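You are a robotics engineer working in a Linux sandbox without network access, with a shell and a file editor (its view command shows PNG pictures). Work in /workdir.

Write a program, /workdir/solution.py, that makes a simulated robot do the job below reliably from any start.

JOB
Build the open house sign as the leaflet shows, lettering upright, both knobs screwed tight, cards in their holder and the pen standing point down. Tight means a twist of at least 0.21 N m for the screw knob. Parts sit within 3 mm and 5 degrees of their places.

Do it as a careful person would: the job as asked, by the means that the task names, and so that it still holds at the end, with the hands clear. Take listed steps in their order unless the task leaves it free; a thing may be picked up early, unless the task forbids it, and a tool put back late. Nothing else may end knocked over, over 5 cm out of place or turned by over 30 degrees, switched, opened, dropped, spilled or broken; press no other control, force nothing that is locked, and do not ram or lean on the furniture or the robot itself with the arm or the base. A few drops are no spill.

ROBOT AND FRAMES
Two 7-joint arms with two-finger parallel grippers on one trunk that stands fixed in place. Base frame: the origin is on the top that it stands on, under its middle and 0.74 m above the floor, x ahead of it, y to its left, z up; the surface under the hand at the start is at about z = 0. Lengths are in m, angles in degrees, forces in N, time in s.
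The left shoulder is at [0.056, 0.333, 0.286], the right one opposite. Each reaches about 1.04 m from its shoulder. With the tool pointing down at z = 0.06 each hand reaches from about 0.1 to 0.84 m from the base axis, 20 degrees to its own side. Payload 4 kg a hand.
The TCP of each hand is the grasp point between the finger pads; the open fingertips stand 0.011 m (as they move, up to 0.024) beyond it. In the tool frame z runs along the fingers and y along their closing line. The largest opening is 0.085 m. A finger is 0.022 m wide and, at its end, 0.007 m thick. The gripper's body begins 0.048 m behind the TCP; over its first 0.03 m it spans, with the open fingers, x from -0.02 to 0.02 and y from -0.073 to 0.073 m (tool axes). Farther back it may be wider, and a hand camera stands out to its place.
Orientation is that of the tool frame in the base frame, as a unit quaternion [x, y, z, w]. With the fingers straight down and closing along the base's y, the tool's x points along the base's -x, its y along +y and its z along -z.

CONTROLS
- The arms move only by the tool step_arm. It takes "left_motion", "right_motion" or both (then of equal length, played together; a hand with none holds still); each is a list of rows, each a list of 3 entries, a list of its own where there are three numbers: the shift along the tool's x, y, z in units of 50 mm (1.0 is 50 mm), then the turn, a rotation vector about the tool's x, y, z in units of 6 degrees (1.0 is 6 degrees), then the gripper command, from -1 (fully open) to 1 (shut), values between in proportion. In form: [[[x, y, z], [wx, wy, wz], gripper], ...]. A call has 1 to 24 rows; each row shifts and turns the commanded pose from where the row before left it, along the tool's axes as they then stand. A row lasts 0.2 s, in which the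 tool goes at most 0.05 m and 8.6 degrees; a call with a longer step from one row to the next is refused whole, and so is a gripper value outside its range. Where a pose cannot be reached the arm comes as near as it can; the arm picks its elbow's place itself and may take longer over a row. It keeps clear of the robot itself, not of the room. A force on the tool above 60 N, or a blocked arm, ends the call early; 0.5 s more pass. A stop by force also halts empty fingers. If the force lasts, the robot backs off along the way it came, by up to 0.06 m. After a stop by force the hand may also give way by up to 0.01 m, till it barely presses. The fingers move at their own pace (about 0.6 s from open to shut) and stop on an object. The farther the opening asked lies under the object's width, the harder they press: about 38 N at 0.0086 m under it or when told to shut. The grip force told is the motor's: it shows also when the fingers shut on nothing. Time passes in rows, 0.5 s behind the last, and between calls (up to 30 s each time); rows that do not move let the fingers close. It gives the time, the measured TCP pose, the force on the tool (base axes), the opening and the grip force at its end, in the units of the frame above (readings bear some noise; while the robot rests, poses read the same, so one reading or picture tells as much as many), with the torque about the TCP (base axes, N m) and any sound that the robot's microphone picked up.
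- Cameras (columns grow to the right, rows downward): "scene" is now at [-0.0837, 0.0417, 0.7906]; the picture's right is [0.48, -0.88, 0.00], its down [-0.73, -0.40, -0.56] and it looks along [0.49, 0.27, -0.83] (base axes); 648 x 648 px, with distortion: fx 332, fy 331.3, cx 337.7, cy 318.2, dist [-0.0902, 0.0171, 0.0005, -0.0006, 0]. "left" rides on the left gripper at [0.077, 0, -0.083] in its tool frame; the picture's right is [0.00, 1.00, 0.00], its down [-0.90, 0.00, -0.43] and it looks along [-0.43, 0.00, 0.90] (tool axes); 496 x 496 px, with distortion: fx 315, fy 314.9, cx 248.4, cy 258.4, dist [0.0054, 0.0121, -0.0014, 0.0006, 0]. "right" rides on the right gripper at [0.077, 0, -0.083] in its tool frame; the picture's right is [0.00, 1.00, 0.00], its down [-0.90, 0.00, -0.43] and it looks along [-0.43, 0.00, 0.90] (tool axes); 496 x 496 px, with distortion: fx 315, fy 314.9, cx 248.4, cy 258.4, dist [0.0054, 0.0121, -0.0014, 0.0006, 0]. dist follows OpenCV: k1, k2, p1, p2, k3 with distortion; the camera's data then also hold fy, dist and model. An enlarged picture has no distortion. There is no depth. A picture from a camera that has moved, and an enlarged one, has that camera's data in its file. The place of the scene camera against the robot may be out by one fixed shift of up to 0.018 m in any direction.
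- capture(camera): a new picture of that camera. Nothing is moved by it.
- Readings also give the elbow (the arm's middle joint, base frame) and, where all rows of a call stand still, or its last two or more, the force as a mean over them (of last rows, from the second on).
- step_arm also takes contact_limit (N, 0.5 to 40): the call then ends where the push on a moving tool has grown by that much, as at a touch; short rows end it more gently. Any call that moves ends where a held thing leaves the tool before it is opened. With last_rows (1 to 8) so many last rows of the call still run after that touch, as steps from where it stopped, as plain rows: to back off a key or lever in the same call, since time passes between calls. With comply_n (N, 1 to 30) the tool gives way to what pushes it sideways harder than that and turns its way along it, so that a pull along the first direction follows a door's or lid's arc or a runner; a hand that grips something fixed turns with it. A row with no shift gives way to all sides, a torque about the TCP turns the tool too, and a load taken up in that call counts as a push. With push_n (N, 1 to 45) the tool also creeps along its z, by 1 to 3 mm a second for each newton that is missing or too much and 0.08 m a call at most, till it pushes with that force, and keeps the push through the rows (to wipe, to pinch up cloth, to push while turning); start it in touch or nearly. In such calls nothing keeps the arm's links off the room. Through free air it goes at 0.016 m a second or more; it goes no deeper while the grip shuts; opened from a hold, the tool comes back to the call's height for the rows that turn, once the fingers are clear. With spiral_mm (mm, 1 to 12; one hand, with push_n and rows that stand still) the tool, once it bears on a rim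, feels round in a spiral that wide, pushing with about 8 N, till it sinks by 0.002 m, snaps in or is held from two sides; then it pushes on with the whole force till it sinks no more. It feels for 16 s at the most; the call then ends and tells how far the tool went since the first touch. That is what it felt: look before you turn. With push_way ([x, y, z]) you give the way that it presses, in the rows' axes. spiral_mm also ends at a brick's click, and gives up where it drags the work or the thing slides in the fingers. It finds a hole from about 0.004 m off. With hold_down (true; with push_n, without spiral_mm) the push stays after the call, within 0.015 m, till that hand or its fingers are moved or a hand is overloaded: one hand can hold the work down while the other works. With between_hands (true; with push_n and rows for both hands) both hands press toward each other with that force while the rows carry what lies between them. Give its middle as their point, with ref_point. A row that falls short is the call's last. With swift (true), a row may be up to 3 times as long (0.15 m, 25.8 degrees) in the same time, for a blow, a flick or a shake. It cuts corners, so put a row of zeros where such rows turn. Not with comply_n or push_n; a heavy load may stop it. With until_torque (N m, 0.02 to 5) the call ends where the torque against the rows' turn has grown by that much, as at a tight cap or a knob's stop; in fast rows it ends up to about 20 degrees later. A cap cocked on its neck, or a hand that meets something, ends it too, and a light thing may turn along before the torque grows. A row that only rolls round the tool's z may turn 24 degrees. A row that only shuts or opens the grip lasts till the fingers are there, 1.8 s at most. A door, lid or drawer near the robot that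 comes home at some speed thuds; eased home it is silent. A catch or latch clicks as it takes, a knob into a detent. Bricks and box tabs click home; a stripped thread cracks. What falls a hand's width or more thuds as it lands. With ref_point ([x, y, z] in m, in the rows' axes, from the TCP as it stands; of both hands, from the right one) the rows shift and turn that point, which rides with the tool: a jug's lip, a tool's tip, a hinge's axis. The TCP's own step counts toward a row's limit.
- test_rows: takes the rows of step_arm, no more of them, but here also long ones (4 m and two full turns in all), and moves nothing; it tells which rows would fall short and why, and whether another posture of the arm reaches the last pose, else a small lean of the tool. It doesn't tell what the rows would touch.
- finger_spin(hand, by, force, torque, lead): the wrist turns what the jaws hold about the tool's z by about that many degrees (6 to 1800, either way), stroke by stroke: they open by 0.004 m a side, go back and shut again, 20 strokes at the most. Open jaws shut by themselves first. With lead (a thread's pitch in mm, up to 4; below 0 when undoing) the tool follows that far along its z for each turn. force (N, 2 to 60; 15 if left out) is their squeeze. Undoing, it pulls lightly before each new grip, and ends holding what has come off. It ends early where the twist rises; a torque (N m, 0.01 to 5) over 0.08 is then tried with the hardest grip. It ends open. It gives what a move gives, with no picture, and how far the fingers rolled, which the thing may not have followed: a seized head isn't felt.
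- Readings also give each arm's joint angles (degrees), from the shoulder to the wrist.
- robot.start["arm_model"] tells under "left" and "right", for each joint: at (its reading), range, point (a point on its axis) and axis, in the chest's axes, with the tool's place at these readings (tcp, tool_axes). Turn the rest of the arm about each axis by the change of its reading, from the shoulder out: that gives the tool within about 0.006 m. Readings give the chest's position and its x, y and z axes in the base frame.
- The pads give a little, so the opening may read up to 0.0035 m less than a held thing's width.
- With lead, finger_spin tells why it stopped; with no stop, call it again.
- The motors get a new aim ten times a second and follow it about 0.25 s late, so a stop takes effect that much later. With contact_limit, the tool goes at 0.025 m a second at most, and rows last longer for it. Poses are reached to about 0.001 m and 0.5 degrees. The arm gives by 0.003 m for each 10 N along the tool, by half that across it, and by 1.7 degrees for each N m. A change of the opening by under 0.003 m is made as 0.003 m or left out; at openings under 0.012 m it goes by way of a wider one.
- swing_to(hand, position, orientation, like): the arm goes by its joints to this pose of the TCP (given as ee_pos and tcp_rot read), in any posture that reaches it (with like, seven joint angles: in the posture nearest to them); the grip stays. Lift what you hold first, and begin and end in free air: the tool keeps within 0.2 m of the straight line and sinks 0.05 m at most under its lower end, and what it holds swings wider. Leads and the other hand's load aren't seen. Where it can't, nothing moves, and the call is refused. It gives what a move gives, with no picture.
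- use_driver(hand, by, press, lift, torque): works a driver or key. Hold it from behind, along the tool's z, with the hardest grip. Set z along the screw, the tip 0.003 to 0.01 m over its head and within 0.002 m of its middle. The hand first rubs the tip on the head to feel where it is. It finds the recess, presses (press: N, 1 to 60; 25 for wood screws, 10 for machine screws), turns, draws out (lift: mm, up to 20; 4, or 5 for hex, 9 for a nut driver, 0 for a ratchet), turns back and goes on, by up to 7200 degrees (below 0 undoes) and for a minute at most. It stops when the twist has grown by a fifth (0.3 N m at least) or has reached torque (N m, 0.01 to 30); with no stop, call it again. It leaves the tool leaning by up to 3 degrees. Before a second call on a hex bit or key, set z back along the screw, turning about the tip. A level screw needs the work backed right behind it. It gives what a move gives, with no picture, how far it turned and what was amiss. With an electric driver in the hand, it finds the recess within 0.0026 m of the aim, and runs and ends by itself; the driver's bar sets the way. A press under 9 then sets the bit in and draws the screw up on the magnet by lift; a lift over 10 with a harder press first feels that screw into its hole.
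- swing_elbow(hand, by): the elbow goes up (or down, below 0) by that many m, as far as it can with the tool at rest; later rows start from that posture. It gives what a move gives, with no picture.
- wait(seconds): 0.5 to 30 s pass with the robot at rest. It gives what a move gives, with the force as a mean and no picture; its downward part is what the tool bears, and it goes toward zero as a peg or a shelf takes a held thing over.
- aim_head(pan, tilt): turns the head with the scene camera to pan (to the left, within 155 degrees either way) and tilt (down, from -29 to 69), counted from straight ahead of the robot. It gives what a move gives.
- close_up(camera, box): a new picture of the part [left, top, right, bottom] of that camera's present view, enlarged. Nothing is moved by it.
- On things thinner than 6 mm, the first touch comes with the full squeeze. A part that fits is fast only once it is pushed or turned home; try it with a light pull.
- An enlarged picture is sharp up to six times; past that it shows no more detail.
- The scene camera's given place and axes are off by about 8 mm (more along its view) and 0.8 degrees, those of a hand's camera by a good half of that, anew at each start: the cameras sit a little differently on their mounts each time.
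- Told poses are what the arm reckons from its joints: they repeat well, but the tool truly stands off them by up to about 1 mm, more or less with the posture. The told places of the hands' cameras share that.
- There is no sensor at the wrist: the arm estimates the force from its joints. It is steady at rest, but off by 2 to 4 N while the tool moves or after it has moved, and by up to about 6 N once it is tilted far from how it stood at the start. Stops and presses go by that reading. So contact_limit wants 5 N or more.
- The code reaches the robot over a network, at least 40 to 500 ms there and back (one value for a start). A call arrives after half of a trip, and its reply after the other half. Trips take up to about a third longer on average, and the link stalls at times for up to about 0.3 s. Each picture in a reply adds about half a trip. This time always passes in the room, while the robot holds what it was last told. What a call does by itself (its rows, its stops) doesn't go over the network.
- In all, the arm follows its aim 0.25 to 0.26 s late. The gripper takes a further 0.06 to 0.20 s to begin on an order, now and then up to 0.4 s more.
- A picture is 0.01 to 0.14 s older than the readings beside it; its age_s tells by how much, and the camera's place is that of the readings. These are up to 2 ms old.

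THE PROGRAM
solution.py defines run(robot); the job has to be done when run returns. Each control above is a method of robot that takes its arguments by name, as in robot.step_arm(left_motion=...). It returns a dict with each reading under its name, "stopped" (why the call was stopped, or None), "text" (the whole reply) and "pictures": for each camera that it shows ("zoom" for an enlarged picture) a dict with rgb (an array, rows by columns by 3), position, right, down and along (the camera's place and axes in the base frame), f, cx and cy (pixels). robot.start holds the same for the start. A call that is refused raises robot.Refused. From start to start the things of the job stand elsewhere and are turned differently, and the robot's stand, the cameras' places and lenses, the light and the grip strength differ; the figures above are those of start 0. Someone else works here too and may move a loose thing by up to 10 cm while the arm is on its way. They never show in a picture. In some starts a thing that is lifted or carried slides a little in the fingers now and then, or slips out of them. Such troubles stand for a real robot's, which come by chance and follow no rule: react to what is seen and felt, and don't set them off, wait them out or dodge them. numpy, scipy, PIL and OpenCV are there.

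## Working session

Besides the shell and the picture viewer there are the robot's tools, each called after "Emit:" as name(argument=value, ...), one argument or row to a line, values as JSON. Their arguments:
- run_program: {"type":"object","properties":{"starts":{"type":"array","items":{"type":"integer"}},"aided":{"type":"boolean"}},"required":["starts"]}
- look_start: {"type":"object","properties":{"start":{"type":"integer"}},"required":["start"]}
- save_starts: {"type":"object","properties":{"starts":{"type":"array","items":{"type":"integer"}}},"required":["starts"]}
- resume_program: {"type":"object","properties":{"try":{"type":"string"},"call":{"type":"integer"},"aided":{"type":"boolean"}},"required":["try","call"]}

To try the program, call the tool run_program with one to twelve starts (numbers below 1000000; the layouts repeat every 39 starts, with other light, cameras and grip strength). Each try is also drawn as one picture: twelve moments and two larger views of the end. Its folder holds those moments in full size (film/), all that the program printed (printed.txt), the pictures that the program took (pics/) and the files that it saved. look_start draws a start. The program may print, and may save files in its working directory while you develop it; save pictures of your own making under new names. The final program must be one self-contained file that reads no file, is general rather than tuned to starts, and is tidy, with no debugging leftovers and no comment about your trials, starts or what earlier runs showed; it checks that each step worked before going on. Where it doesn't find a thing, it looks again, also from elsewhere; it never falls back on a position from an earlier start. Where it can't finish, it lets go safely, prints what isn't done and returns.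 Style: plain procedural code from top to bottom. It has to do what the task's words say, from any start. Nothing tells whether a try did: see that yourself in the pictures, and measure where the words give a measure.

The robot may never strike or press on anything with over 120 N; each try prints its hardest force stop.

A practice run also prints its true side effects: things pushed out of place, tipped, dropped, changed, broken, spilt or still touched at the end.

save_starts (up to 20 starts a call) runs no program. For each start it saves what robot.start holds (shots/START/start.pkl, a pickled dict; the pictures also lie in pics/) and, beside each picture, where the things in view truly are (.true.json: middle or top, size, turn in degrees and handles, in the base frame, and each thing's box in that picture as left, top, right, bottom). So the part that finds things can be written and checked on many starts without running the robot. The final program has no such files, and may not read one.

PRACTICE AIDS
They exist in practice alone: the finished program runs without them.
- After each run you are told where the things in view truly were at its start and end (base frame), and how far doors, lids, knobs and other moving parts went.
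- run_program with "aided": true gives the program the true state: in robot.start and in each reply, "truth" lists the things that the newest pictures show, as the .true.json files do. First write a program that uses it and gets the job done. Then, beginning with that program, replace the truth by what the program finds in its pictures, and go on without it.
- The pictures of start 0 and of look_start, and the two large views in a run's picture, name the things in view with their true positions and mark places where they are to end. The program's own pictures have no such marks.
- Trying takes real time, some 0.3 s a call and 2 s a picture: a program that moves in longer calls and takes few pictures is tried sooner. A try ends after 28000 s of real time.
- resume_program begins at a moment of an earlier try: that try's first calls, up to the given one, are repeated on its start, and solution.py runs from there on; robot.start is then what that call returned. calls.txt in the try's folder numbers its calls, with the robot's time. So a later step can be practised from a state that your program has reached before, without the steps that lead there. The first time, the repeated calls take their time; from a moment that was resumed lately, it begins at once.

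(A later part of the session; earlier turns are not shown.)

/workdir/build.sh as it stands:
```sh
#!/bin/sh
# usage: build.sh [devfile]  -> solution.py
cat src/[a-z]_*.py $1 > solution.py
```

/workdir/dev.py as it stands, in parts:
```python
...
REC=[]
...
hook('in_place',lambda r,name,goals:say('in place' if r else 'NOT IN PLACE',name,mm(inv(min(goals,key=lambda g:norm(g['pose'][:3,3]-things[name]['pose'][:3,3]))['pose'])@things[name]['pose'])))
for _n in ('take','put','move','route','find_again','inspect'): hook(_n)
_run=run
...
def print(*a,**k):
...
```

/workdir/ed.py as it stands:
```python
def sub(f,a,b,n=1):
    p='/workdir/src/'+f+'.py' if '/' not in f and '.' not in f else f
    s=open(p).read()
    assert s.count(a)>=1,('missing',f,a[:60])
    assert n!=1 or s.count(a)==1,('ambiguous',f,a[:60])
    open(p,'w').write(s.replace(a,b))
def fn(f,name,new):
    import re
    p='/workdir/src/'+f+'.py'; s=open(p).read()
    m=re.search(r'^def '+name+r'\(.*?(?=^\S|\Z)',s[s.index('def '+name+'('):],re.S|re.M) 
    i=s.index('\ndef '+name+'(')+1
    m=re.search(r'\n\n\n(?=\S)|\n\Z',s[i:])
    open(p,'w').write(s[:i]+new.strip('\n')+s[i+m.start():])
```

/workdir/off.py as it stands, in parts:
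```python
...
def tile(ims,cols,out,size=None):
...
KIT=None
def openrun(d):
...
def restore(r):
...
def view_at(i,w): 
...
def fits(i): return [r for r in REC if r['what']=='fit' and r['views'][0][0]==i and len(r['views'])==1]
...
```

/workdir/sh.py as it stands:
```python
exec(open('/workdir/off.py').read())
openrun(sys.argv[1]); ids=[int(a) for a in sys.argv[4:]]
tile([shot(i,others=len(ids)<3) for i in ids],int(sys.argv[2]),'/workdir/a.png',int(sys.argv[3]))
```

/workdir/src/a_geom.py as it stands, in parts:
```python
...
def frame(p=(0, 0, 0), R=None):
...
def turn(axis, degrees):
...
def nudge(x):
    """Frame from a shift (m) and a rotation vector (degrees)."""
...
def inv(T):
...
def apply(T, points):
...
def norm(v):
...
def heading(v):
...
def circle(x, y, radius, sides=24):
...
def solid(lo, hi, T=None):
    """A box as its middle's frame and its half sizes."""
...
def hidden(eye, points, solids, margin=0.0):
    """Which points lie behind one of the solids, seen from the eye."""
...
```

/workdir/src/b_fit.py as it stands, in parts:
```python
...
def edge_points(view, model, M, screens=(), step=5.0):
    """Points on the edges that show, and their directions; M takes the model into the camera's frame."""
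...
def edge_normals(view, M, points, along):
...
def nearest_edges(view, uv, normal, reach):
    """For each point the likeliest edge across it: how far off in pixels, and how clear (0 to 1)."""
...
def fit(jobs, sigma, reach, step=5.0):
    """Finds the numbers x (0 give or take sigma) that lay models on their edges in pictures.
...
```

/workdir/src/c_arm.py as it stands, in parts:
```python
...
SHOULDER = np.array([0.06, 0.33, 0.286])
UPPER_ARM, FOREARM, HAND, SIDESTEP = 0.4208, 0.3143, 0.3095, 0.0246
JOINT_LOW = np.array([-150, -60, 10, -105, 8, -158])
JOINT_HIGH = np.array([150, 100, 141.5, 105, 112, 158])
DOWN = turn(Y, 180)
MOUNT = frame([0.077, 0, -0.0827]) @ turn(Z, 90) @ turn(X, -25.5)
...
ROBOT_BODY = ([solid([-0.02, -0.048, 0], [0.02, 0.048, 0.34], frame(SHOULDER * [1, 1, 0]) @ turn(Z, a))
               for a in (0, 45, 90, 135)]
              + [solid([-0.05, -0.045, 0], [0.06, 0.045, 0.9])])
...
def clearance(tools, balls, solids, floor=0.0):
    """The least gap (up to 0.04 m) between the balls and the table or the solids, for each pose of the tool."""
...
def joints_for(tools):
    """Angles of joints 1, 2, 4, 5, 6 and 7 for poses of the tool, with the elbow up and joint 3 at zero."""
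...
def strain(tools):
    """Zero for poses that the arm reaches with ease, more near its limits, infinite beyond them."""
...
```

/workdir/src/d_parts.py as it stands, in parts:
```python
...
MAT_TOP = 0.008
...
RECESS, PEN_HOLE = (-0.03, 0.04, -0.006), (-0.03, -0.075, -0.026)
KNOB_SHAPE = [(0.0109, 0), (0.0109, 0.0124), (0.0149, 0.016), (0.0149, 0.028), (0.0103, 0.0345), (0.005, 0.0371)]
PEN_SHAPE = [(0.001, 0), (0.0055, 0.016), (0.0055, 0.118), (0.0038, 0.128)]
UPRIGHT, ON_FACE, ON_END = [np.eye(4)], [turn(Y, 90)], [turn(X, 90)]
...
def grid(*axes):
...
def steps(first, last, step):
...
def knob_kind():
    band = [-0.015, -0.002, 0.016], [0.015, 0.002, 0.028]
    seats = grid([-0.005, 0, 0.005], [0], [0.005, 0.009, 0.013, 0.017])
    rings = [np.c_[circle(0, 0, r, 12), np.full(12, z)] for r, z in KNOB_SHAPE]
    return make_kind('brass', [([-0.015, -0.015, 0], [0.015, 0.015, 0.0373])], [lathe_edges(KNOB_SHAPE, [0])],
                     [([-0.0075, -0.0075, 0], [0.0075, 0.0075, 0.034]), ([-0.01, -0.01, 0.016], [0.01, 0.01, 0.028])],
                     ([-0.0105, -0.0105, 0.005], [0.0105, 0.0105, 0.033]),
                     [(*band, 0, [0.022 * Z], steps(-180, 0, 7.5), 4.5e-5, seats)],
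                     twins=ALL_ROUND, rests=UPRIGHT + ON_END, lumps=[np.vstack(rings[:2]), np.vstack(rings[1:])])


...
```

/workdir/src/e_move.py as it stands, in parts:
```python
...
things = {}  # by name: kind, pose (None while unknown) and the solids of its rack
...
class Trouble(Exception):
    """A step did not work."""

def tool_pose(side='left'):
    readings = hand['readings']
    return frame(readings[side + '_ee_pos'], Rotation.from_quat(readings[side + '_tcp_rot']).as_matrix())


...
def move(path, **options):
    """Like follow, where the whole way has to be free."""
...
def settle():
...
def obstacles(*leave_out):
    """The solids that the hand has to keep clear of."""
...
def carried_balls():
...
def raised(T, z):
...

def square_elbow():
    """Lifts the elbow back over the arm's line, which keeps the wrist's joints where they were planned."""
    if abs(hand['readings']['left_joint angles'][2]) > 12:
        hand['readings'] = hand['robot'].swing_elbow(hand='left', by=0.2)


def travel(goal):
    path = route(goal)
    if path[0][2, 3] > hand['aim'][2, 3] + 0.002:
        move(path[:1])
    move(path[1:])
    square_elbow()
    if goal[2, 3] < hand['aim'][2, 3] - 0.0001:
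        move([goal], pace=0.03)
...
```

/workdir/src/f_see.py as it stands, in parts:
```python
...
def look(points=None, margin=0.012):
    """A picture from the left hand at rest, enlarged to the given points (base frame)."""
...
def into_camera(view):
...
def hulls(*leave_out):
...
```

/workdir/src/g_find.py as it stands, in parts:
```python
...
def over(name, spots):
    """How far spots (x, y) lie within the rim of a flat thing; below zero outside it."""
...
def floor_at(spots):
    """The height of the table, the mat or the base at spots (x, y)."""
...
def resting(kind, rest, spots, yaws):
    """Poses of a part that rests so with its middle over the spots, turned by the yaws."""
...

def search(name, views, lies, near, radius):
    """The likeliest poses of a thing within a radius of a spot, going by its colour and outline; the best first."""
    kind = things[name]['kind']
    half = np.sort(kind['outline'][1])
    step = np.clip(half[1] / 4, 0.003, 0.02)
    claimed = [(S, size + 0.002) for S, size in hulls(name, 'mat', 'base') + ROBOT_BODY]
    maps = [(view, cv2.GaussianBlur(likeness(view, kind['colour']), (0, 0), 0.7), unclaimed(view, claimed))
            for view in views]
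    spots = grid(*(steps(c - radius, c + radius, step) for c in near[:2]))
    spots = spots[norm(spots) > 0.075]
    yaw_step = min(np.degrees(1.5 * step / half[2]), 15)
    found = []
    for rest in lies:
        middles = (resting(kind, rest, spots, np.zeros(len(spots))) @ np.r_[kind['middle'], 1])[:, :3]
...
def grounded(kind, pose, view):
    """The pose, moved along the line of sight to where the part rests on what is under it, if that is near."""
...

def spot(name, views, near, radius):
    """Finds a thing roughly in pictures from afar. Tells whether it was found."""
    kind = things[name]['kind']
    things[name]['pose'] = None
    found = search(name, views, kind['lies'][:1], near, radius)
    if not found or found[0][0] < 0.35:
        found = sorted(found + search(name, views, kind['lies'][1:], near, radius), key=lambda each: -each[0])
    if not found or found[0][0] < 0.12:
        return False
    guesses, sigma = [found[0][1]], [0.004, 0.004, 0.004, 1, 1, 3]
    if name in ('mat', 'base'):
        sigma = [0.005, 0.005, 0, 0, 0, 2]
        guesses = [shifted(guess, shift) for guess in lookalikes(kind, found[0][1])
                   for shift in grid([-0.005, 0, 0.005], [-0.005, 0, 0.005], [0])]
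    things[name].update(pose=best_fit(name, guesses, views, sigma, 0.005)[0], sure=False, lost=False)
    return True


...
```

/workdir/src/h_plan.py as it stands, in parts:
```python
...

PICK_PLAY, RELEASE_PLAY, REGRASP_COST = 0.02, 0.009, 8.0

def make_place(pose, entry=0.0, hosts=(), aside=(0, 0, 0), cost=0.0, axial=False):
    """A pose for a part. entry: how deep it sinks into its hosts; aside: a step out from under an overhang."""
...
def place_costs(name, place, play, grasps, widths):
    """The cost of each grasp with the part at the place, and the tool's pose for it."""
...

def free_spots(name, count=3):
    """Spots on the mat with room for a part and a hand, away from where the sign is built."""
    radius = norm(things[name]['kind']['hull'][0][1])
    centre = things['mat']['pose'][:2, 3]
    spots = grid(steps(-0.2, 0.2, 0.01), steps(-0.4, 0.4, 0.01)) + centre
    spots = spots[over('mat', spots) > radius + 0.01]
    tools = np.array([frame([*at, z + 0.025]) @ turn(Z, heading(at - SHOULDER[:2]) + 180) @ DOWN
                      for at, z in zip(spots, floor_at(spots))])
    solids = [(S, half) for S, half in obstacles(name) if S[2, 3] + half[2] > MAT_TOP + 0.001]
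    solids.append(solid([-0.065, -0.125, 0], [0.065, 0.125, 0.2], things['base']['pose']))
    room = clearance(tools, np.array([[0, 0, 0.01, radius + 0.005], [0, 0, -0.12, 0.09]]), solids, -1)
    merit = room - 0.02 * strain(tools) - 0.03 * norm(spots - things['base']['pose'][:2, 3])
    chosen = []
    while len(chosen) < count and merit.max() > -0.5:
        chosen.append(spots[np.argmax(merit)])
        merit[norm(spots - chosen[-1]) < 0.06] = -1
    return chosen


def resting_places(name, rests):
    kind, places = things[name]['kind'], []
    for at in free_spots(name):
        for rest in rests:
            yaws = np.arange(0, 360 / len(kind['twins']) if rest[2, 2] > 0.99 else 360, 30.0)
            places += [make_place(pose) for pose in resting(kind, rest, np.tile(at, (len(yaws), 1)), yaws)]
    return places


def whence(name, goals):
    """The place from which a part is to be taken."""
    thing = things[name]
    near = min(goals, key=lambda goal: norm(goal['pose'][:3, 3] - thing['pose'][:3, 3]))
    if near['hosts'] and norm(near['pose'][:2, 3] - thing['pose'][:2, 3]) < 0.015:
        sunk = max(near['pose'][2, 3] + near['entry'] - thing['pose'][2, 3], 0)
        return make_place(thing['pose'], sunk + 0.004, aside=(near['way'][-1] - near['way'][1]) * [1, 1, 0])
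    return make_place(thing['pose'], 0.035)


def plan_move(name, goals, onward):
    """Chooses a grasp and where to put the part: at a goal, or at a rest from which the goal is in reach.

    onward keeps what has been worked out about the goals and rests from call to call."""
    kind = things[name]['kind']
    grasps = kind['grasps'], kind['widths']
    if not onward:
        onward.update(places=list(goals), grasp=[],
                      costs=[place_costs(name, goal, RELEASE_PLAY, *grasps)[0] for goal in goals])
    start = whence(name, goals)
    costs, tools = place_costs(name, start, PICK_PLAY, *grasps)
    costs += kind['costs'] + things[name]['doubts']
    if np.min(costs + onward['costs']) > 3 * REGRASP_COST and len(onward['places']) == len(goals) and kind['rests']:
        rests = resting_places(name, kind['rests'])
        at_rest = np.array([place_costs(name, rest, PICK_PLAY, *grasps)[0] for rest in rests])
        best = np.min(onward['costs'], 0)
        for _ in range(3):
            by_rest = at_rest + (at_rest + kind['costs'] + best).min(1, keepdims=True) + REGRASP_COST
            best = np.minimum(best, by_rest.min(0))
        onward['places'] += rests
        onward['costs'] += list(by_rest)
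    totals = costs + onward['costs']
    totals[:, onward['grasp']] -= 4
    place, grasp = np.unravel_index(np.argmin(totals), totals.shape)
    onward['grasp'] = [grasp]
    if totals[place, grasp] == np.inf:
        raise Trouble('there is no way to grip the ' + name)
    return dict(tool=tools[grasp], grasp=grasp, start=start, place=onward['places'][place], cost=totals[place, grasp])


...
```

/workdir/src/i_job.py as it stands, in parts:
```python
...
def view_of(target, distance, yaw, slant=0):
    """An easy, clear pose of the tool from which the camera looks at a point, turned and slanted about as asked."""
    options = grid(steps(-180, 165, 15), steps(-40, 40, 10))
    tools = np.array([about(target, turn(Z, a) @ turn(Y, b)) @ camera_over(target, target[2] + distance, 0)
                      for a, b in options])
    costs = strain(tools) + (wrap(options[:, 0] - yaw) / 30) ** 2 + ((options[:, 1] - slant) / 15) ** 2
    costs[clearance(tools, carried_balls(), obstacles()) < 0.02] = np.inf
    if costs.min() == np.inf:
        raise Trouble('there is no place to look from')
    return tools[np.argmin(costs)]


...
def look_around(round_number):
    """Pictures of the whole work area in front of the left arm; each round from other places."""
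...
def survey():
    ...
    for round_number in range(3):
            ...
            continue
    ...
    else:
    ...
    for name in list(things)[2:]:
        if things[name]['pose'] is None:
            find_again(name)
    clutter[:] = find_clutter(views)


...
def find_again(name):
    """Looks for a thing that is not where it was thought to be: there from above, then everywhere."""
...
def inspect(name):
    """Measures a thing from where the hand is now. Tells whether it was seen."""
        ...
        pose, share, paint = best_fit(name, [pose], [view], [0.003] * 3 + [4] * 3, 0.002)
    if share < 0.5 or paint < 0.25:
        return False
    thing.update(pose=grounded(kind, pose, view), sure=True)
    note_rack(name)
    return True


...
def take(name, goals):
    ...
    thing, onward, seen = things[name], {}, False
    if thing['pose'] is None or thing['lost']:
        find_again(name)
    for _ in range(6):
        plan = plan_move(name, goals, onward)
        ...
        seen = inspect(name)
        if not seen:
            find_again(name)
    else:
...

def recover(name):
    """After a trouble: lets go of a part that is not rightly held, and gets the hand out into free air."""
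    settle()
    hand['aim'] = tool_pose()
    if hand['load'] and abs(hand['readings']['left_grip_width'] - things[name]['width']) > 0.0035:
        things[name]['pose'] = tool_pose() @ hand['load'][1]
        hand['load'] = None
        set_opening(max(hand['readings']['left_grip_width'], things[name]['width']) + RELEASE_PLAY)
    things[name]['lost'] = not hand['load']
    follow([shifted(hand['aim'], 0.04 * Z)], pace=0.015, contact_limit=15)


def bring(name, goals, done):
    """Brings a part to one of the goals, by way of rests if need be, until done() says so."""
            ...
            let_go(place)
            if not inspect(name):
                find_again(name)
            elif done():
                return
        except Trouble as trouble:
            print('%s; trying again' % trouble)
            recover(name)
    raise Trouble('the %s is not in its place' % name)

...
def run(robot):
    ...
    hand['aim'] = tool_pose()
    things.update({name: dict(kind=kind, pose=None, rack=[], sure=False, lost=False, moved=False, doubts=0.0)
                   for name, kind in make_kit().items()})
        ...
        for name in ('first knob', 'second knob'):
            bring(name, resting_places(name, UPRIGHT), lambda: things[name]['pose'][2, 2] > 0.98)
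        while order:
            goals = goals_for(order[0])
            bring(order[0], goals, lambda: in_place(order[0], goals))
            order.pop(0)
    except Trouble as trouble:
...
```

```bash
cd /workdir && cat >> t5.py <<'E'
G=kind['grasps']
ang=np.degrees(np.arccos(-G[:,2,2]))
print('pick',sorted(set(ang[np.isfinite(c)].round())))
for g in r['goals']: print('goal',sorted(set(ang[np.isfinite(place_costs(name,g,RELEASE_PLAY,G,kind['widths'])[0])].round())))
for p in resting_places(name,kind['rests']):
    cc=place_costs(name,p,PICK_PLAY,G,kind['widths'])[0]
    print(p['pose'][:3,3].round(3),p['pose'][:3,2].round(1),[int(a) for a in sorted(set(ang[np.isfinite(cc)].round()))])
print(things['mat']['pose'][:3,3])
E
python t5.py | tail -32
```

```text
 [-0.     0.985 -0.174  0.027]
 [ 0.     0.     0.     1.   ]] 0.007483530964404555
pick [np.float64(68.0), np.float64(75.0), np.float64(82.0), np.float64(90.0), np.float64(98.0)]
goal [np.float64(0.0), np.float64(8.0), np.float64(15.0), np.float64(23.0), np.float64(30.0), np.float64(38.0), np.float64(45.0), np.float64(52.0)]
goal [np.float64(0.0), np.float64(8.0), np.float64(15.0), np.float64(23.0), np.float64(30.0), np.float64(38.0), np.float64(45.0), np.float64(52.0)]
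[0.256 0.07  0.008] [0. 0. 1.] [0, 8, 15, 23, 30, 38, 45, 52]
[0.256 0.089 0.023] [ 0. -1.  0.] [38, 45, 52, 60, 68, 75, 82, 90, 98, 105]
[0.246 0.086 0.023] [ 0.5 -0.9  0. ] [38, 45, 52, 60, 68, 75, 82, 90, 98, 105]
[0.239 0.08  0.023] [ 0.9 -0.5  0. ] [38, 45, 52, 60, 68, 75, 82, 90, 98, 105]
[0.237 0.07  0.023] [ 1. -0.  0.] [45, 52, 60, 68, 75, 82, 90, 98, 105, 112]
[0.239 0.061 0.023] [0.9 0.5 0. ] [52, 60, 68, 75, 82, 90, 98, 105, 112, 120]
[0.246 0.054 0.023] [0.5 0.9 0. ] [45, 52, 60, 68, 75, 82, 90, 98, 105, 112, 120, 128, 135, 142]
[0.256 0.052 0.023] [0. 1. 0.] [75, 82, 90, 98, 105, 112, 120, 128, 135, 142]
[0.265 0.054 0.023] [-0.5  0.9  0. ] [75, 82, 90, 98, 105, 112, 120, 128, 135, 142]
[0.272 0.061 0.023] [-0.9  0.5  0. ] [75, 82, 90, 98, 105, 112, 120, 128, 135, 142]
[0.274 0.07  0.023] [-1.  0.  0.] [68, 75, 82, 90, 98, 105, 112, 120, 128, 135]
[0.272 0.08  0.023] [-0.9 -0.5  0. ] [68, 75, 82, 90, 98, 105, 112, 120]
[0.265 0.086 0.023] [-0.5 -0.9  0. ] [38, 45, 52, 60, 68, 75, 82, 90, 98, 105, 112, 120, 128, 135, 142]
[0.256 0.13  0.008] [0. 0. 1.] [0, 8, 15, 23, 30, 38, 45, 52]
[0.256 0.149 0.023] [ 0. -1.  0.] [52, 60, 68, 75, 82, 90, 98, 105]
[0.246 0.146 0.023] [ 0.5 -0.9  0. ] [38, 45, 52, 60, 68, 75, 82, 90, 98]
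[0.239 0.14  0.023] [ 0.9 -0.5  0. ] [45, 52, 60, 68, 75, 82, 90, 98]
[0.237 0.13  0.023] [ 1. -0.  0.] [60, 68, 75, 82, 90, 98, 105]
[0.239 0.121 0.023] [0.9 0.5 0. ] [45, 52, 60, 68, 75, 82, 90, 98, 105, 112, 120]
[0.246 0.114 0.023] [0.5 0.9 0. ] [52, 60, 68, 75, 82, 90, 98, 105, 112, 120, 128]
[0.256 0.112 0.023] [0. 1. 0.] [75, 82, 90, 98, 105, 112, 120, 128]
[0.265 0.114 0.023] [-0.5  0.9  0. ] [82, 90, 98, 105, 112, 120, 128, 135, 142]
[0.272 0.121 0.023] [-0.9  0.5  0. ] [82, 90, 98, 105, 112, 120, 128, 135]
[0.274 0.13  0.023] [-1.  0.  0.] [75, 82, 90, 98, 105, 112, 120]
[0.272 0.14  0.023] [-0.9 -0.5  0. ] [68, 75, 82, 90, 98, 105, 112, 120, 128, 135]
[0.265 0.146 0.023] [-0.5 -0.9  0. ] [52, 60, 68, 75, 82, 90, 98, 105, 112, 120, 128, 135]
[0.356 0.39  0.   ]
```

```bash
cd /workdir && cat > t5.py <<'E'
exec(open('off.py').read())
openrun('011'); r=[r for r in REC if r['what']=='plan'][0]; restore(r); name=r['name']; kind=KIT[name]
on={}
try: print(plan_move(name,r['goals'],on))
except Trouble as e: print(e)
print(np.min(on['costs'],1).round(1), np.isnan(on['costs']).any(), np.isnan(kind['costs']).any())
c,t=place_costs(name,whence(name,r['goals']),PICK_PLAY,kind['grasps'],kind['widths'])
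print(np.flatnonzero(np.isfinite(c)), np.min(on['costs'],0)[np.isfinite(c)])
E
python t5.py | tail -32
```

```text
there is no way to grip the first knob
[0.2 0.2 8.5 inf inf inf inf inf inf inf inf inf inf inf inf 8.7 inf inf inf inf inf inf inf inf inf inf inf inf] False False
[267 271 275 279 283 287 291 295 302 303 306 307 310 311 315 327 330 331 334 335 351 355 358 359 383] [inf inf inf inf inf inf inf inf inf inf inf inf inf inf inf inf inf inf inf inf inf inf inf inf inf]
```

```bash
cd /workdir && cat >> t5.py <<'E'
G=kind['grasps']; ang=np.degrees(np.arccos(-G[:,2,2])).round(); up=G[:,2,0]>0
def show(c):
    return ' '.join('%d%s:%.0f'%(a,'^' if u else 'v',c[(ang==a)&(up==u)].min()) for a in sorted(set(ang)) for u in (0,1) if a<62 and ((ang==a)&(up==u)).any() and np.isfinite(c[(ang==a)&(up==u)].min()))
print('goal',show(on['costs'][0]))
print('kind',show(kind['costs']))
for p in on['places'][2:15]: print(p['pose'][:3,2].round(1),show(place_costs(name,p,PICK_PLAY,G,kind['widths'])[0]))
E
python t5.py | tail -15
```

```text
goal 0v:0 8v:0 8^:0 15v:0 15^:0 23v:0 23^:1 30v:1 30^:2 38v:1 45v:1 52v:2
kind 0v:0 8v:0 8^:0 15v:0 15^:0 23v:0 23^:0 30v:0 30^:0 38v:0 38^:0 45v:0 45^:0 52v:0 52^:0 60v:0 60^:0
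[0. 0. 1.] 0v:0 8v:0 8^:0 15v:0 15^:0 23v:0 23^:1 30v:1 30^:2 38v:1 45v:1 52v:2
[ 0. -1.  0.] 38^:3 45^:2 52^:2 60^:2
[ 0.5 -0.9  0. ] 38^:6 45^:2 52^:2 60^:2
[ 0.9 -0.5  0. ] 38^:7 45^:2 52^:2 60^:2
[ 1. -0.  0.] 45^:2 52^:2 60^:1
[0.9 0.5 0. ] 52^:9 60v:2 60^:1
[0.5 0.9 0. ] 45^:2 52^:2 60^:1
[0. 1. 0.] 
[-0.5  0.9  0. ] 
[-0.9  0.5  0. ] 
[-1.  0.  0.] 
[-0.9 -0.5  0. ] 
[-0.5 -0.9  0. ] 38^:3 45^:2 52^:2 60^:2
```

```bash
cd /workdir && python - <<'E'
exec(open('/workdir/ed.py').read())
fn('h_plan','free_spots','''
def free_spots(name, count=7):
    """Level spots on or by the mat with room for a part and a hand, away from where the sign is built."""
    radius = norm(things[name]['kind']['hull'][0][1])
    spots = grid(steps(-0.22, 0.22, 0.01), steps(-0.45, 0.45, 0.01)) + things['mat']['pose'][:2, 3]
    within = over('mat', spots)
    spots = spots[(np.abs(within) > radius + 0.005) & (within > -radius - 0.025)]
    tools = np.array([frame([*at, z + 0.025]) @ turn(Z, heading(at - SHOULDER[:2]) + 180) @ DOWN
                      for at, z in zip(spots, floor_at(spots))])
    solids = [(S, half) for S, half in obstacles(name) if S[2, 3] + half[2] > MAT_TOP + 0.001]
    solids.append(solid([-0.065, -0.125, 0], [0.065, 0.125, 0.2], things['base']['pose']))
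    room = clearance(tools, np.array([[0, 0, 0.01, radius + 0.005], [0, 0, -0.12, 0.06]]), solids, -1)
    merit = room - 0.02 * strain(tools) + 0.01 * (floor_at(spots) > 0)
    chosen = []
    while len(chosen) < count and merit.max() > -0.5:
        chosen.append(spots[np.argmax(merit)])
        merit[norm(spots - chosen[-1]) < 0.08] = -1
    return chosen
''')
sub('h_plan',"""            places += [make_place(pose) for pose in resting(kind, rest, np.tile(at, (len(yaws), 1)), yaws)]""",
"""            cost = 2.0 * (over('mat', at) < 0) + 3 * norm(at - things[name]['pose'][:2, 3])
            places += [make_place(pose, cost=cost) for pose in resting(kind, rest, np.tile(at, (len(yaws), 1)), yaws)]""")
sub('c_arm',"10, -105, 8, -158]","10, -105, 8, -165]")
sub('c_arm',"105, 112, 158]","105, 112, 165]")
fn('e_move','square_elbow','''
def square_elbow():
    """Brings the elbow back over the arm's line, which keeps the wrist's joints where they were planned."""
    j1, j2, j4, j5, j6, j7 = joints_for(hand['aim'][None])[0].tolist()
    room = clearance(hand['aim'][None], carried_balls(), obstacles(hand['load'] and hand['load'][0]))[0]
    if abs(hand['readings']['left_joint angles'][2]) > 20 and room > 0.02:
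        try:
            hand['readings'] = hand['robot'].swing_to(
                hand='left', position=hand['aim'][:3, 3].tolist(), like=[j1, j2, 0, j4, j5, j6, j7],
                orientation=Rotation.from_matrix(hand['aim'][:3, :3]).as_quat().tolist())
        except hand['robot'].Refused:
            pass
''')
E
cat > t5.py <<'E'
exec(open('off.py').read())
openrun('011'); r=[r for r in REC if r['what']=='plan'][0]; restore(r)
for name in ('first knob','second knob'):
    on={}; t=time.time(); goals=resting_places(name,UPRIGHT); print([g['pose'][:3,3].round(3).tolist() for g in goals])
    p=plan_move(name,goals,on); print(p['cost'],p['place']['pose'][:3,2:].T,p['tool'][:3,2],time.time()-t)
E
python t5.py | tail -32; ./build.sh dev.py
```

```text
[[0.256, 0.07, 0.008], [0.166, 0.69, 0.0], [0.166, 0.77, 0.0], [0.376, -0.02, 0.0], [0.456, -0.02, 0.0], [0.476, 0.8, 0.0], [0.536, -0.01, 0.0]]
13.00409918393433 [[0.    0.    1.   ]
 [0.256 0.07  0.008]] [-0.446  0.707 -0.55 ] 1.359586238861084
[[0.256, 0.07, 0.008], [0.166, 0.69, 0.0], [0.166, 0.77, 0.0], [0.376, -0.02, 0.0], [0.456, -0.02, 0.0], [0.476, 0.8, 0.0], [0.536, -0.01, 0.0]]
21.552764418864882 [[-0.5   -0.866  0.   ]
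 [ 0.265  0.086  0.023]] [-0.131  0.257 -0.958] 4.83852481842041
```

```bash
cd /workdir && python - <<'E'
exec(open('/workdir/ed.py').read())
sub('h_plan',"merit = room - 0.02 * strain(tools) + 0.01 * (floor_at(spots) > 0)","merit = np.minimum(room, 0.02) + 0.01 * (floor_at(spots) > 0) - 0.05 * abs(norm(spots - SHOULDER[:2]) - 0.45)")
sub('h_plan',"""    tools = np.array([frame([*at, z + 0.025]) @ turn(Z, heading(at - SHOULDER[:2]) + 180) @ DOWN
                      for at, z in zip(spots, floor_at(spots))])
""","""    tools = np.array([frame([*at, z + 0.025]) @ DOWN for at, z in zip(spots, floor_at(spots))])
""")
sub('h_plan',"count=7","count=6")
E
python t5.py | tail -32; ./build.sh dev.py
```

```text
[[0.426, 0.07, 0.008], [0.266, 0.07, 0.008], [0.256, 0.15, 0.008], [0.356, -0.01, 0.0], [0.166, 0.77, 0.0], [0.246, 0.8, 0.0]]
12.88553396158193 [[0.    0.    1.   ]
 [0.256 0.15  0.008]] [-0.446  0.707 -0.55 ] 1.4180350303649902
[[0.426, 0.07, 0.008], [0.266, 0.07, 0.008], [0.356, -0.01, 0.0], [0.166, 0.77, 0.0], [0.456, 0.23, 0.008], [0.246, 0.8, 0.0]]
19.183242381727116 [[0.5   0.866 0.   ]
 [0.446 0.214 0.023]] [-0.131  0.257 -0.958] 5.010197401046753
```

Emit:
run_program(
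  starts=[7],
  aided=true,
)

```text
start 7: the program ran to its end; ended at 224 s after 113 calls; force stops 0; side effects: none; picture: runs/012_start7/film.png
truly, at the start (base frame, m): grooved post middle [0.455, 0.69, 0.101], turned -90.0 degrees; grooved post middle [0.455, 0.6, 0.101], turned 90.0 degrees; green sign strip middle [0.325, 0.645, 0.023], turned -90.0 degrees; red sign panel middle [0.39, 0.645, 0.051], turned -90.0 degrees; blue sign strip middle [0.26, 0.645, 0.023], turned -90.0 degrees; cap rail middle [0.43, 0.39, 0.025], turned -90.0 degrees; card holder middle [0.207, 0.004, 0.014], turned 148.0 degrees; business card pack middle [0.34, 0.105, 0.034], turned -90.0 degrees; guest pen middle [0.425, 0.155, 0.072], turned -90.0 degrees; screw knob middle [0.229, 0.169, 0.023], turned -148.0 degrees; screw knob middle [0.44, 0.237, 0.023], turned 60.0 degrees; studio microphone middle [0.45, -0.188, 0.069], turned -90.0 degrees; sign parts board middle [0.355, 0.39, 0.017], turned -90.0 degrees; white lead middle [0.362, -0.203, 0.003]; sign leaflet middle [0.614, 0.402, 0.133], turned -91.0 degrees; sign base middle [0.295, 0.39, 0.021], turned -90.0 degrees
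truly, at the end (base frame, m): grooved post middle [0.455, 0.69, 0.101], turned -90.0 degrees; grooved post middle [0.455, 0.6, 0.101], turned 90.0 degrees; green sign strip middle [0.325, 0.645, 0.023], turned -90.0 degrees; red sign panel middle [0.39, 0.645, 0.051], turned -90.0 degrees; blue sign strip middle [0.26, 0.645, 0.023], turned -90.0 degrees; cap rail middle [0.43, 0.39, 0.025], turned -90.0 degrees; card holder middle [0.207, 0.004, 0.014], turned 148.0 degrees; business card pack middle [0.34, 0.105, 0.034], turned -90.0 degrees; guest pen middle [0.425, 0.155, 0.072], turned -90.0 degrees; screw knob middle [0.425, 0.07, 0.027], turned -120.0 degrees; screw knob middle [0.44, 0.239, 0.023], turned 89.0 degrees; desk camera middle [0.45, -0.313, 0.051], turned -90.0 degrees; white plug middle [0.345, -0.322, 0.006], turned 180.0 degrees; white plug middle [0.379, -0.322, 0.006], turned -180.0 degrees; blue plug middle [0.313, -0.322, 0.006], turned 180.0 degrees; studio microphone middle [0.45, -0.188, 0.069], turned -90.0 degrees
```

```bash
cd /workdir && cat > lg <<'E'
#!/bin/bash
# lg RUN [from_call] [to_call]
awk -v a=${2:-24} -v b=${3:-99999} '($1+0>=a && $1+0<=b) || $1+0==0' /workdir/runs/$1*/log.txt | grep -v " swing " | cut -c1-210
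E
chmod +x lg; ./lg 012 22
```

```text
 26  66.0    fit first knob pic 26 n 6 share 0.84 paint 0.97 (0.2295 0.1696 0.0218 y-45.4 t93.1) err[ 0.5  0.6 -1.2] T[y-148 t90] 0.1s
 26  66.0    fit first knob pic 26 n 1 share 0.83 paint 0.97 (0.2295 0.1697 0.0213 y-45.7 t92.3) err[ 0.5  0.7 -1.7] T[y-148 t90] 0.0s
 26  66.0 plan first knob cost 12.4 tool (0.235 0.163 0.040 lean 32 cam -45) grasp [-0.  17.2 26.2] to [0.426, 0.07, 0.008] t0 0.0s
 33  78.7    fit first knob pic 33 n 1 share 0.73 paint 0.92 (0.2290 0.1693 0.0224 y-45.3 t91.4) err[-0.   0.3 -0.6] T[y-148 t90] 0.1s
 33  78.7 plan first knob cost 5.0 tool (0.235 0.163 0.040 lean 31 cam -45) grasp [-0.  17.2 26.2] to [0.426, 0.07, 0.008] t0 0.0s
 36  83.6 grip 0.000 -> 0.0300 24.8
 39  85.8    fit first knob pic 39 n 1 share 0.66 paint 0.94 (0.2284 0.1708 0.0660 y-45.2 t90.2) err[-0.6  0.8  0. ] T[y-136 t90] 0.1s
 39  85.8    fit first knob pic 39 n 45 share 0.67 paint 0.94 (0.2285 0.1708 0.0660 y-45.2 t90.1) err[-0.5  0.8  0. ] T[y-136 t90] 0.8s
 39  85.8 load moved [-2.1  0.2  0.9 -0.   1.4 -0.1] host shift [0. 0. 0.] w 0.03
 46  98.9    fit first knob pic 46 n 1 share 0.70 paint 0.95 (0.4259 0.0711 0.0392 y-119.8 t0.2) err[ 0.9  1.1 -2.8] T[y-120 t0] 0.1s
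 46  98.9 load moved [-0.9  0.1  1.  -0.   0.2 -0. ] host shift [0. 0. 0.] w 0.03
 49 102.0 lowered short -2.0 (0.416 0.055 0.036 lean 59 cam 60) F [1.3, 1.7, 2.5]
 50 103.4 grip 0.039 -> 0.0388 0.1
 53 105.8    fit first knob pic 53 n 1 share 0.78 paint 0.97 (0.4257 0.0702 0.0229 y-119.5 t0.6) err[ 0.7  0.2 -4.1] T[y-120 t0] 0.1s
 53 105.8 === bring second knob
 53 105.8 plan second knob cost 19.6 tool (0.436 0.232 0.040 lean 17 cam -178) grasp [ 0.  17.5 24.7] to [0.446, 0.214, 0.023] t90 3.9s
 61 129.0    fit second knob pic 61 n 6 share 0.80 paint 0.96 (0.4415 0.2402 0.0218 y178.6 t90.7) err[ 1.5  1.2 -1.2] T[y89 t90] 0.1s
 61 129.0    fit second knob pic 61 n 1 share 0.79 paint 0.96 (0.4415 0.2402 0.0218 y178.5 t90.7) err[ 1.5  1.2 -1.2] T[y89 t90] 0.0s
 61 129.0 TROUBLE in plan_move : there is no way to grip the second knob
 61 129.0 PRINT there is no way to grip the second knob; trying again
 68 141.6    fit second knob pic 68 n 1 share 0.66 paint 0.80 (0.4407 0.2398 0.0266 y180.0 t154.0) err[0.7 0.8 3.6] T[y89 t90] 0.0s
 68 141.6 spot second knob (0.4407 0.2398 0.0266 y180.0 t154.0) err[0.7 0.8 3.6] T[y89 t90] 0.2s
 68 141.6 TROUBLE in plan_move : there is no way to grip the second knob
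 68 141.6 PRINT there is no way to grip the second knob; trying again
 74 152.6    fit second knob pic 74 n 1 share 0.66 paint 0.81 (0.4419 0.2398 0.0266 y-180.0 t154.0) err[1.9 0.8 3.6] T[y89 t90] 0.0s
 74 152.6 spot second knob (0.4419 0.2398 0.0266 y-180.0 t154.0) err[1.9 0.8 3.6] T[y89 t90] 0.1s
 74 152.6 TROUBLE in plan_move : there is no way to grip the second knob
 74 152.6 PRINT there is no way to grip the second knob; trying again
 80 163.4    fit second knob pic 80 n 1 share 0.66 paint 0.81 (0.4420 0.2402 0.0267 y179.9 t154.0) err[2.  1.2 3.7] T[y89 t90] 0.0s
 80 163.4 spot second knob (0.4420 0.2402 0.0267 y179.9 t154.0) err[2.  1.2 3.7] T[y89 t90] 0.1s
 80 163.4 TROUBLE in plan_move : there is no way to grip the second knob
 80 163.4 PRINT there is no way to grip the second knob; trying again
 86 173.9    fit second knob pic 86 n 1 share 0.62 paint 0.81 (0.4409 0.2397 0.0267 y179.9 t154.0) err[0.9 0.7 3.7] T[y89 t90] 0.0s
 86 173.9 spot second knob (0.4409 0.2397 0.0267 y179.9 t154.0) err[0.9 0.7 3.7] T[y89 t90] 0.1s
 86 173.9 TROUBLE in plan_move : there is no way to grip the second knob
 86 173.9 PRINT there is no way to grip the second knob; trying again
 92 184.0    fit second knob pic 92 n 1 share 0.66 paint 0.82 (0.4410 0.2397 0.0266 y180.0 t154.0) err[1.  0.7 3.6] T[y89 t90] 0.0s
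 92 184.0 spot second knob (0.4410 0.2397 0.0266 y180.0 t154.0) err[1.  0.7 3.6] T[y89 t90] 0.1s
 92 184.0 TROUBLE in plan_move : there is no way to grip the second knob
 92 184.0 PRINT there is no way to grip the second knob; trying again
 98 194.3    fit second knob pic 98 n 1 share 0.66 paint 0.83 (0.4414 0.2398 0.0267 y180.0 t154.0) err[1.4 0.8 3.7] T[y89 t90] 0.0s
 98 194.3 spot second knob (0.4414 0.2398 0.0267 y180.0 t154.0) err[1.4 0.8 3.7] T[y89 t90] 0.1s
 98 194.3 TROUBLE in plan_move : there is no way to grip the second knob
 98 194.3 PRINT there is no way to grip the second knob; trying again
104 204.7    fit second knob pic 104 n 1 share 0.64 paint 0.79 (0.4414 0.2402 0.0266 y179.9 t154.0) err[1.4 1.2 3.6] T[y89 t90] 0.0s
104 204.7 spot second knob (0.4414 0.2402 0.0266 y179.9 t154.0) err[1.4 1.2 3.6] T[y89 t90] 0.1s
104 204.7 TROUBLE in plan_move : there is no way to grip the second knob
104 204.7 PRINT there is no way to grip the second knob; trying again
110 215.4    fit second knob pic 110 n 1 share 0.67 paint 0.79 (0.4410 0.2397 0.0267 y179.9 t154.0) err[1.  0.7 3.7] T[y89 t90] 0.0s
110 215.4 spot second knob (0.4410 0.2397 0.0267 y179.9 t154.0) err[1.  0.7 3.7] T[y89 t90] 0.1s
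110 215.4 TROUBLE in plan_move : there is no way to grip the second knob
110 215.4 PRINT there is no way to grip the second knob; trying again
112 223.5 TROUBLE in bring : the second knob is not in its place
112 223.5 PRINT Stopped: the second knob is not in its place. Not in place: first post, second post, green strip, red panel, blue strip, rail, first knob, second knob, holder, cards, pen.
113 224.2 END cpu 53 pics 20
```

```bash
cd /workdir && python sh.py 012 4 450 53 46 61 68
```

```text
(no output)
```

View /workdir/a.png

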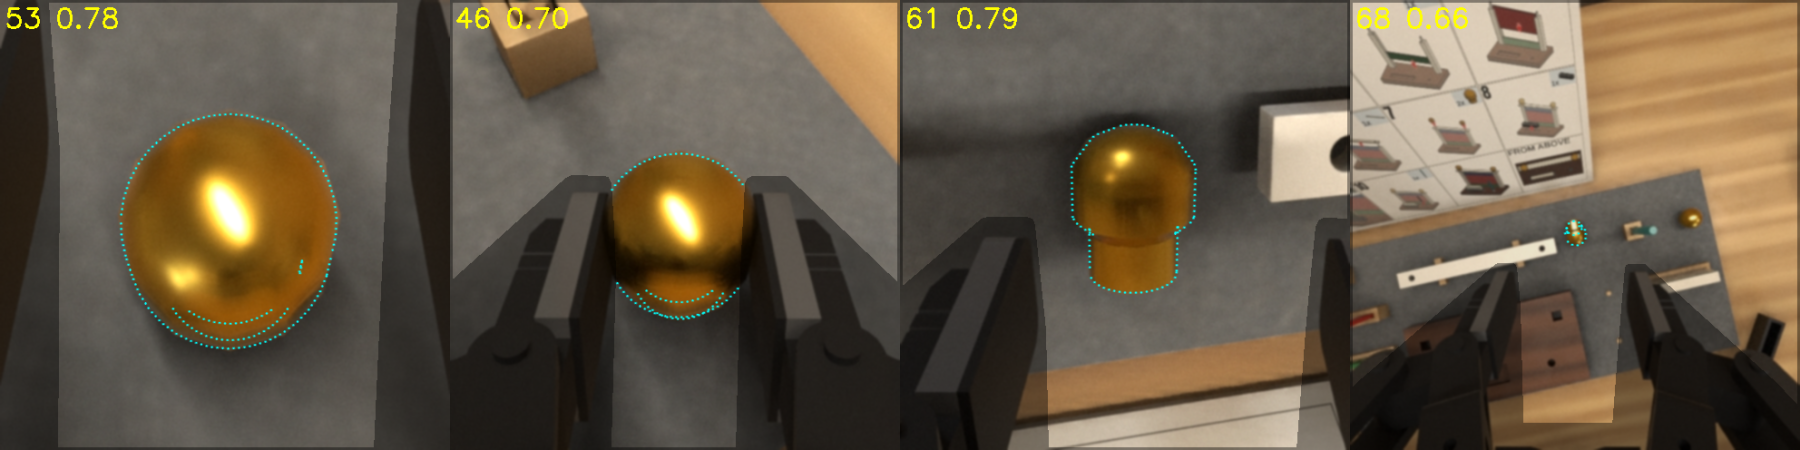

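```bash
cd /workdir && cat > t6.py <<'E'
exec(open('off.py').read())
from scipy.optimize import minimize
data=[]
for run,ids in (('010',(52,57,63,69,75)),('012',(26,33,53,61))):
    openrun(run)
    for i in ids:
        r=fits(i)[-1]; restore(r); v=view_at(*r['views'][0]); kind=KIT[r['name']]
        pose=r['result'][0]; data.append((run,i,v,into_camera(v),grounded(kind,pose,v)))
import matplotlib; matplotlib.use('Agg'); import matplotlib.pyplot as plt
plt.figure(figsize=(9,9))
for run,i,v,C,pose in data:
    piv=frame(apply(pose,kind['middle'])); rest=inv(piv)@pose
    x,t=fit([(v,kind,lambda x:C@piv@nudge(x)@rest,[])],[.002,.002,0,0,0,3],.002)
    M=C@piv@nudge(x)@rest
    pts,al=edge_points(v,kind,M,[],3); uv,n=edge_normals(v,M,pts,al); off,cl=nearest_edges(v,uv,n,8)
    goal=uv+off[:,None]*n; P=apply(M,pts); Q=np.c_[(goal-v['centre'])/v['f'],np.ones(len(goal))]*P[:,2:]
    q=apply(inv(M),Q)[cl>.7]
    plt.plot(norm(q[:,:2])*1e3,q[:,2]*1e3,'.',ms=3,label=run+' %d'%i)
plt.plot(*(np.array(KNOB_SHAPE)*1e3).T,'k-'); plt.axis('equal'); plt.legend(); plt.grid(); plt.tight_layout(); plt.savefig('a.png',dpi=90)
E
python t6.py
```

```text
Traceback (most recent call last):
  File "/workdir/t6.py", line 9, in <module>
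    import matplotlib; matplotlib.use('Agg'); import matplotlib.pyplot as plt
    ^^^^^^^^^^^^^^^^^
ModuleNotFoundError: No module named 'matplotlib'
```

View /workdir/a.png

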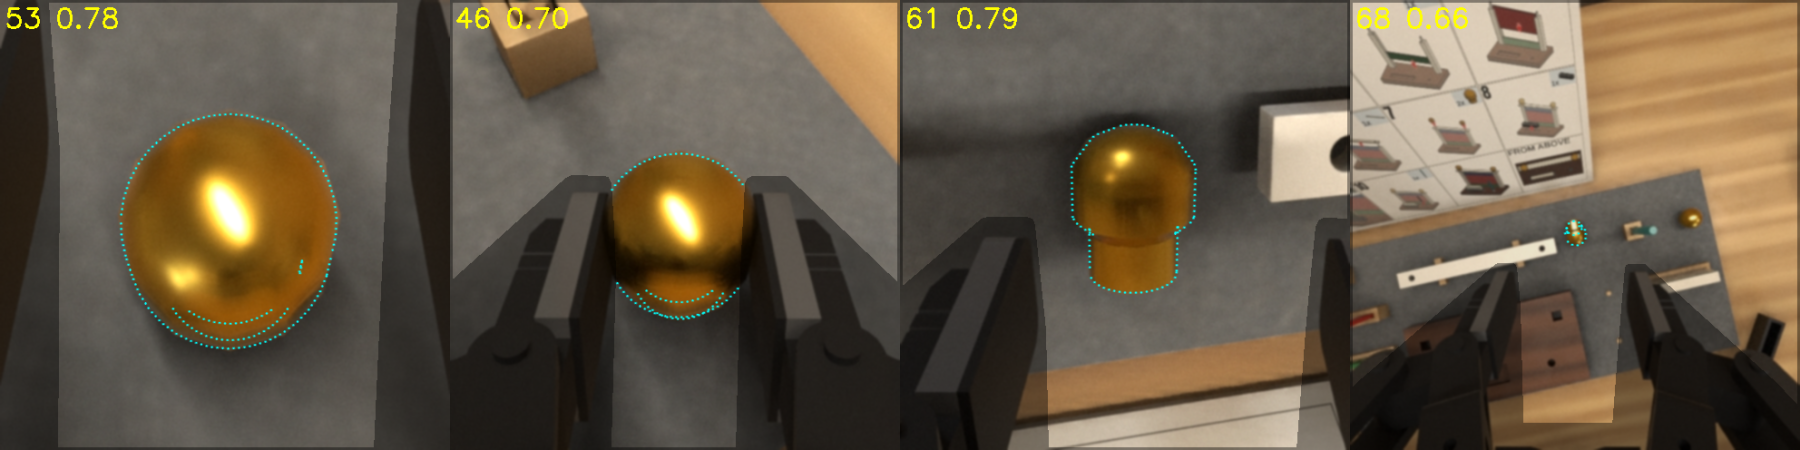

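```bash
cd /workdir && python - <<'E'
s=open('t6.py').read()
s=s.replace("import matplotlib; matplotlib.use('Agg'); import matplotlib.pyplot as plt\nplt.figure(figsize=(9,9))\n","""im=np.full((820,420,3),255,np.uint8); px=lambda r,z:(int(r*2e4+40),int(790-z*2e4)); rng=np.random.default_rng(1)
for k in range(0,40): cv2.line(im,px(0,k/1e3),px(.02,k/1e3),(150,)*3 if k%5==0 else (230,)*3); cv2.line(im,px(k/1e3,0),px(k/1e3,.04),(150,)*3 if k%5==0 else (230,)*3)
""")
s=s[:s.index("    plt.plot(norm")]+"""    col=tuple(int(c) for c in rng.integers(0,220,3))
    for a in q: cv2.circle(im,px(norm(a[:2]),a[2]),1,col,-1)
cv2.polylines(im,[np.array([px(*a) for a in KNOB_SHAPE])],False,(0,0,0)); Image.fromarray(im).save('a.png')
"""
open('t6.py','w').write(s)
E
python t6.py
```

```text
(no output)
```

View /workdir/a.png

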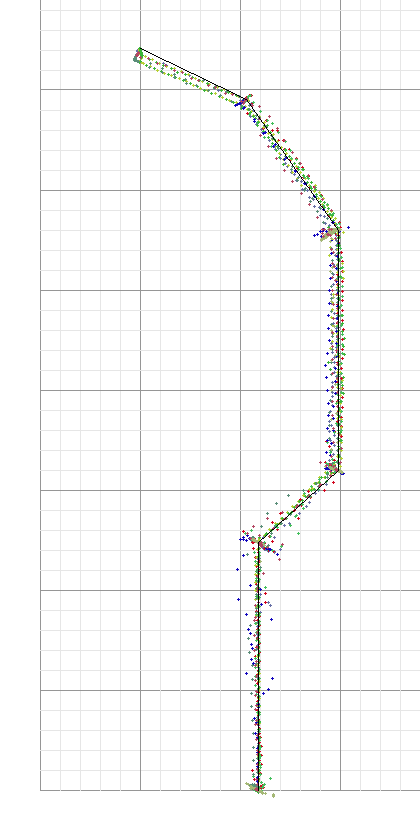

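```bash
cd /workdir && python - <<'E'
exec(open('/workdir/ed.py').read())
sub('d_parts',"(0.0149, 0.016), (0.0149, 0.028), (0.0103, 0.0345), (0.005, 0.0371)]","(0.0147, 0.016), (0.0147, 0.028), (0.0102, 0.0344), (0.005, 0.0369)]")
sub('d_parts',"""                     [(*band, 0, [0.022 * Z], steps(-180, 0, 7.5), 4.5e-5, seats)],""",
"""                     [(*band, 0, [0.022 * Z], steps(-180, 0, 7.5), 4.5e-5, seats),
                      ([-0.004, -0.004, 0], [0.004, 0.004, 0.037], 2, [0 * Z], [0], 9e-5, seats)],""")
sub('h_plan',"PICK_PLAY, RELEASE_PLAY, REGRASP_COST = 0.02, 0.009, 8.0","PICK_PLAY, RELEASE_PLAY, REGRASP_COST = 0.013, 0.009, 8.0")
sub('h_plan',"raise Trouble('there is no way to grip the ' + name)","raise NoGrip('there is no way to grip the ' + name)")
sub('e_move','''def tool_pose(''','''class NoGrip(Trouble):
    """A part lies where the fingers cannot get at it."""


def tool_pose(''')
sub('i_job',"""    costs[clearance(tools, carried_balls(), obstacles()) < 0.02] = np.inf
""","""    costs += 20 * hidden(target + 0.015 * Z, (tools @ MOUNT)[:, :3, 3], obstacles())
    costs[clearance(tools, carried_balls(), obstacles()) < 0.025] = np.inf
""")
fn('i_job','find_again','''
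def look_at(name, distance=0.26):
    """Goes to where the camera has a thing, as far as its place is known, in the middle of its view."""
    at = apply(things[name]['pose'], things[name]['kind']['middle'])
    travel(view_of(at, distance, heading(at - SHOULDER) + 180, -20))


def locate(name):
    """Measures a thing from above. If it is not where it was thought to be, looks round there, then everywhere."""
    thing, shunned = things[name], []
    move([raised(hand['aim'], 0.1)], pace=0.03)
    for attempt in range(6):
        if thing['pose'] is not None:
            look_at(name)
            if inspect(name):
                return
            at = apply(thing['pose'], thing['kind']['middle'])
            shunned = [solid(at - 0.03, at + 0.03)] * (attempt in (2, 4))
        if attempt == 0 and thing['pose'] is not None:
            look_at(name, 0.45)
            settle()
            spot(name, [look()], at, 0.2)
        elif attempt < 5:
            spot(name, look_around(attempt), things['mat']['pose'][:3, 3], 0.55, shunned)
    raise Trouble('the %s was not found' % name)
''')
sub('i_job',"""        if things[name]['pose'] is None:
            find_again(name)
    clutter""","""        if things[name]['pose'] is None:
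            locate(name)
    clutter""")
sub('i_job',"""    if thing['pose'] is None or thing['lost']:
        find_again(name)
""","""    if not thing['sure']:
        locate(name)
""")
sub('i_job',"""        if not seen:
            find_again(name)""","""        if not seen:
            locate(name)""")
sub('i_job',"""            if not inspect(name):
                find_again(name)
            elif done():
                return
""","""            if not inspect(name):
                locate(name)
            if done():
                return
""")
sub('i_job',"""            print('%s; trying again' % trouble)
            recover(name)
""","""            recover(name)
            if isinstance(trouble, NoGrip) and isinstance(last_trouble, NoGrip):
                raise
            print('%s; trying again' % trouble)
            last_trouble = trouble
""")
sub('i_job',"""    thing = things[name]
    for _ in range(9):""","""    thing, last_trouble = things[name], None
    for _ in range(9):""")
sub('i_job',"    things[name]['lost'] = not hand['load']\n","    things[name]['sure'] = False\n")
sub('i_job',"""            bring(name, resting_places(name, UPRIGHT), lambda: things[name]['pose'][2, 2] > 0.98)
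""","""            try:
                bring(name, resting_places(name, UPRIGHT), lambda: things[name]['pose'][2, 2] > 0.98)
            except NoGrip:
                print('The %s is left lying until there is more room.' % name)
""")
sub('i_job',"""    if share < 0.5 or paint < 0.25:
        return False
""","""    if share < 0.5 or paint < 0.25:
        thing['sure'] = False
        return False
""")
sub('i_job',"lost=False, ","")
sub('g_find',", lost=False)",")")
sub('g_find',"def search(name, views, lies, near, radius):","def search(name, views, lies, near, radius, shunned=()):")
sub('g_find',"hulls(name, 'mat', 'base') + ROBOT_BODY]","[*hulls(name, 'mat', 'base'), *ROBOT_BODY, *shunned]]")
sub('g_find',"def spot(name, views, near, radius):","def spot(name, views, near, radius, shunned=()):")
sub('g_find',"kind['lies'][:1], near, radius)","kind['lies'][:1], near, radius, shunned)")
sub('g_find',"""        found = sorted(found + search(name, views, kind['lies'][1:], near, radius), key=lambda each: -each[0])""",
"""        found += search(name, views, kind['lies'][1:], near, radius, shunned)
        found.sort(key=lambda each: -each[0])""")
sub('dev.py',"'find_again'","'locate'")
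E
./build.sh dev.py
```

```text
(no output)
```

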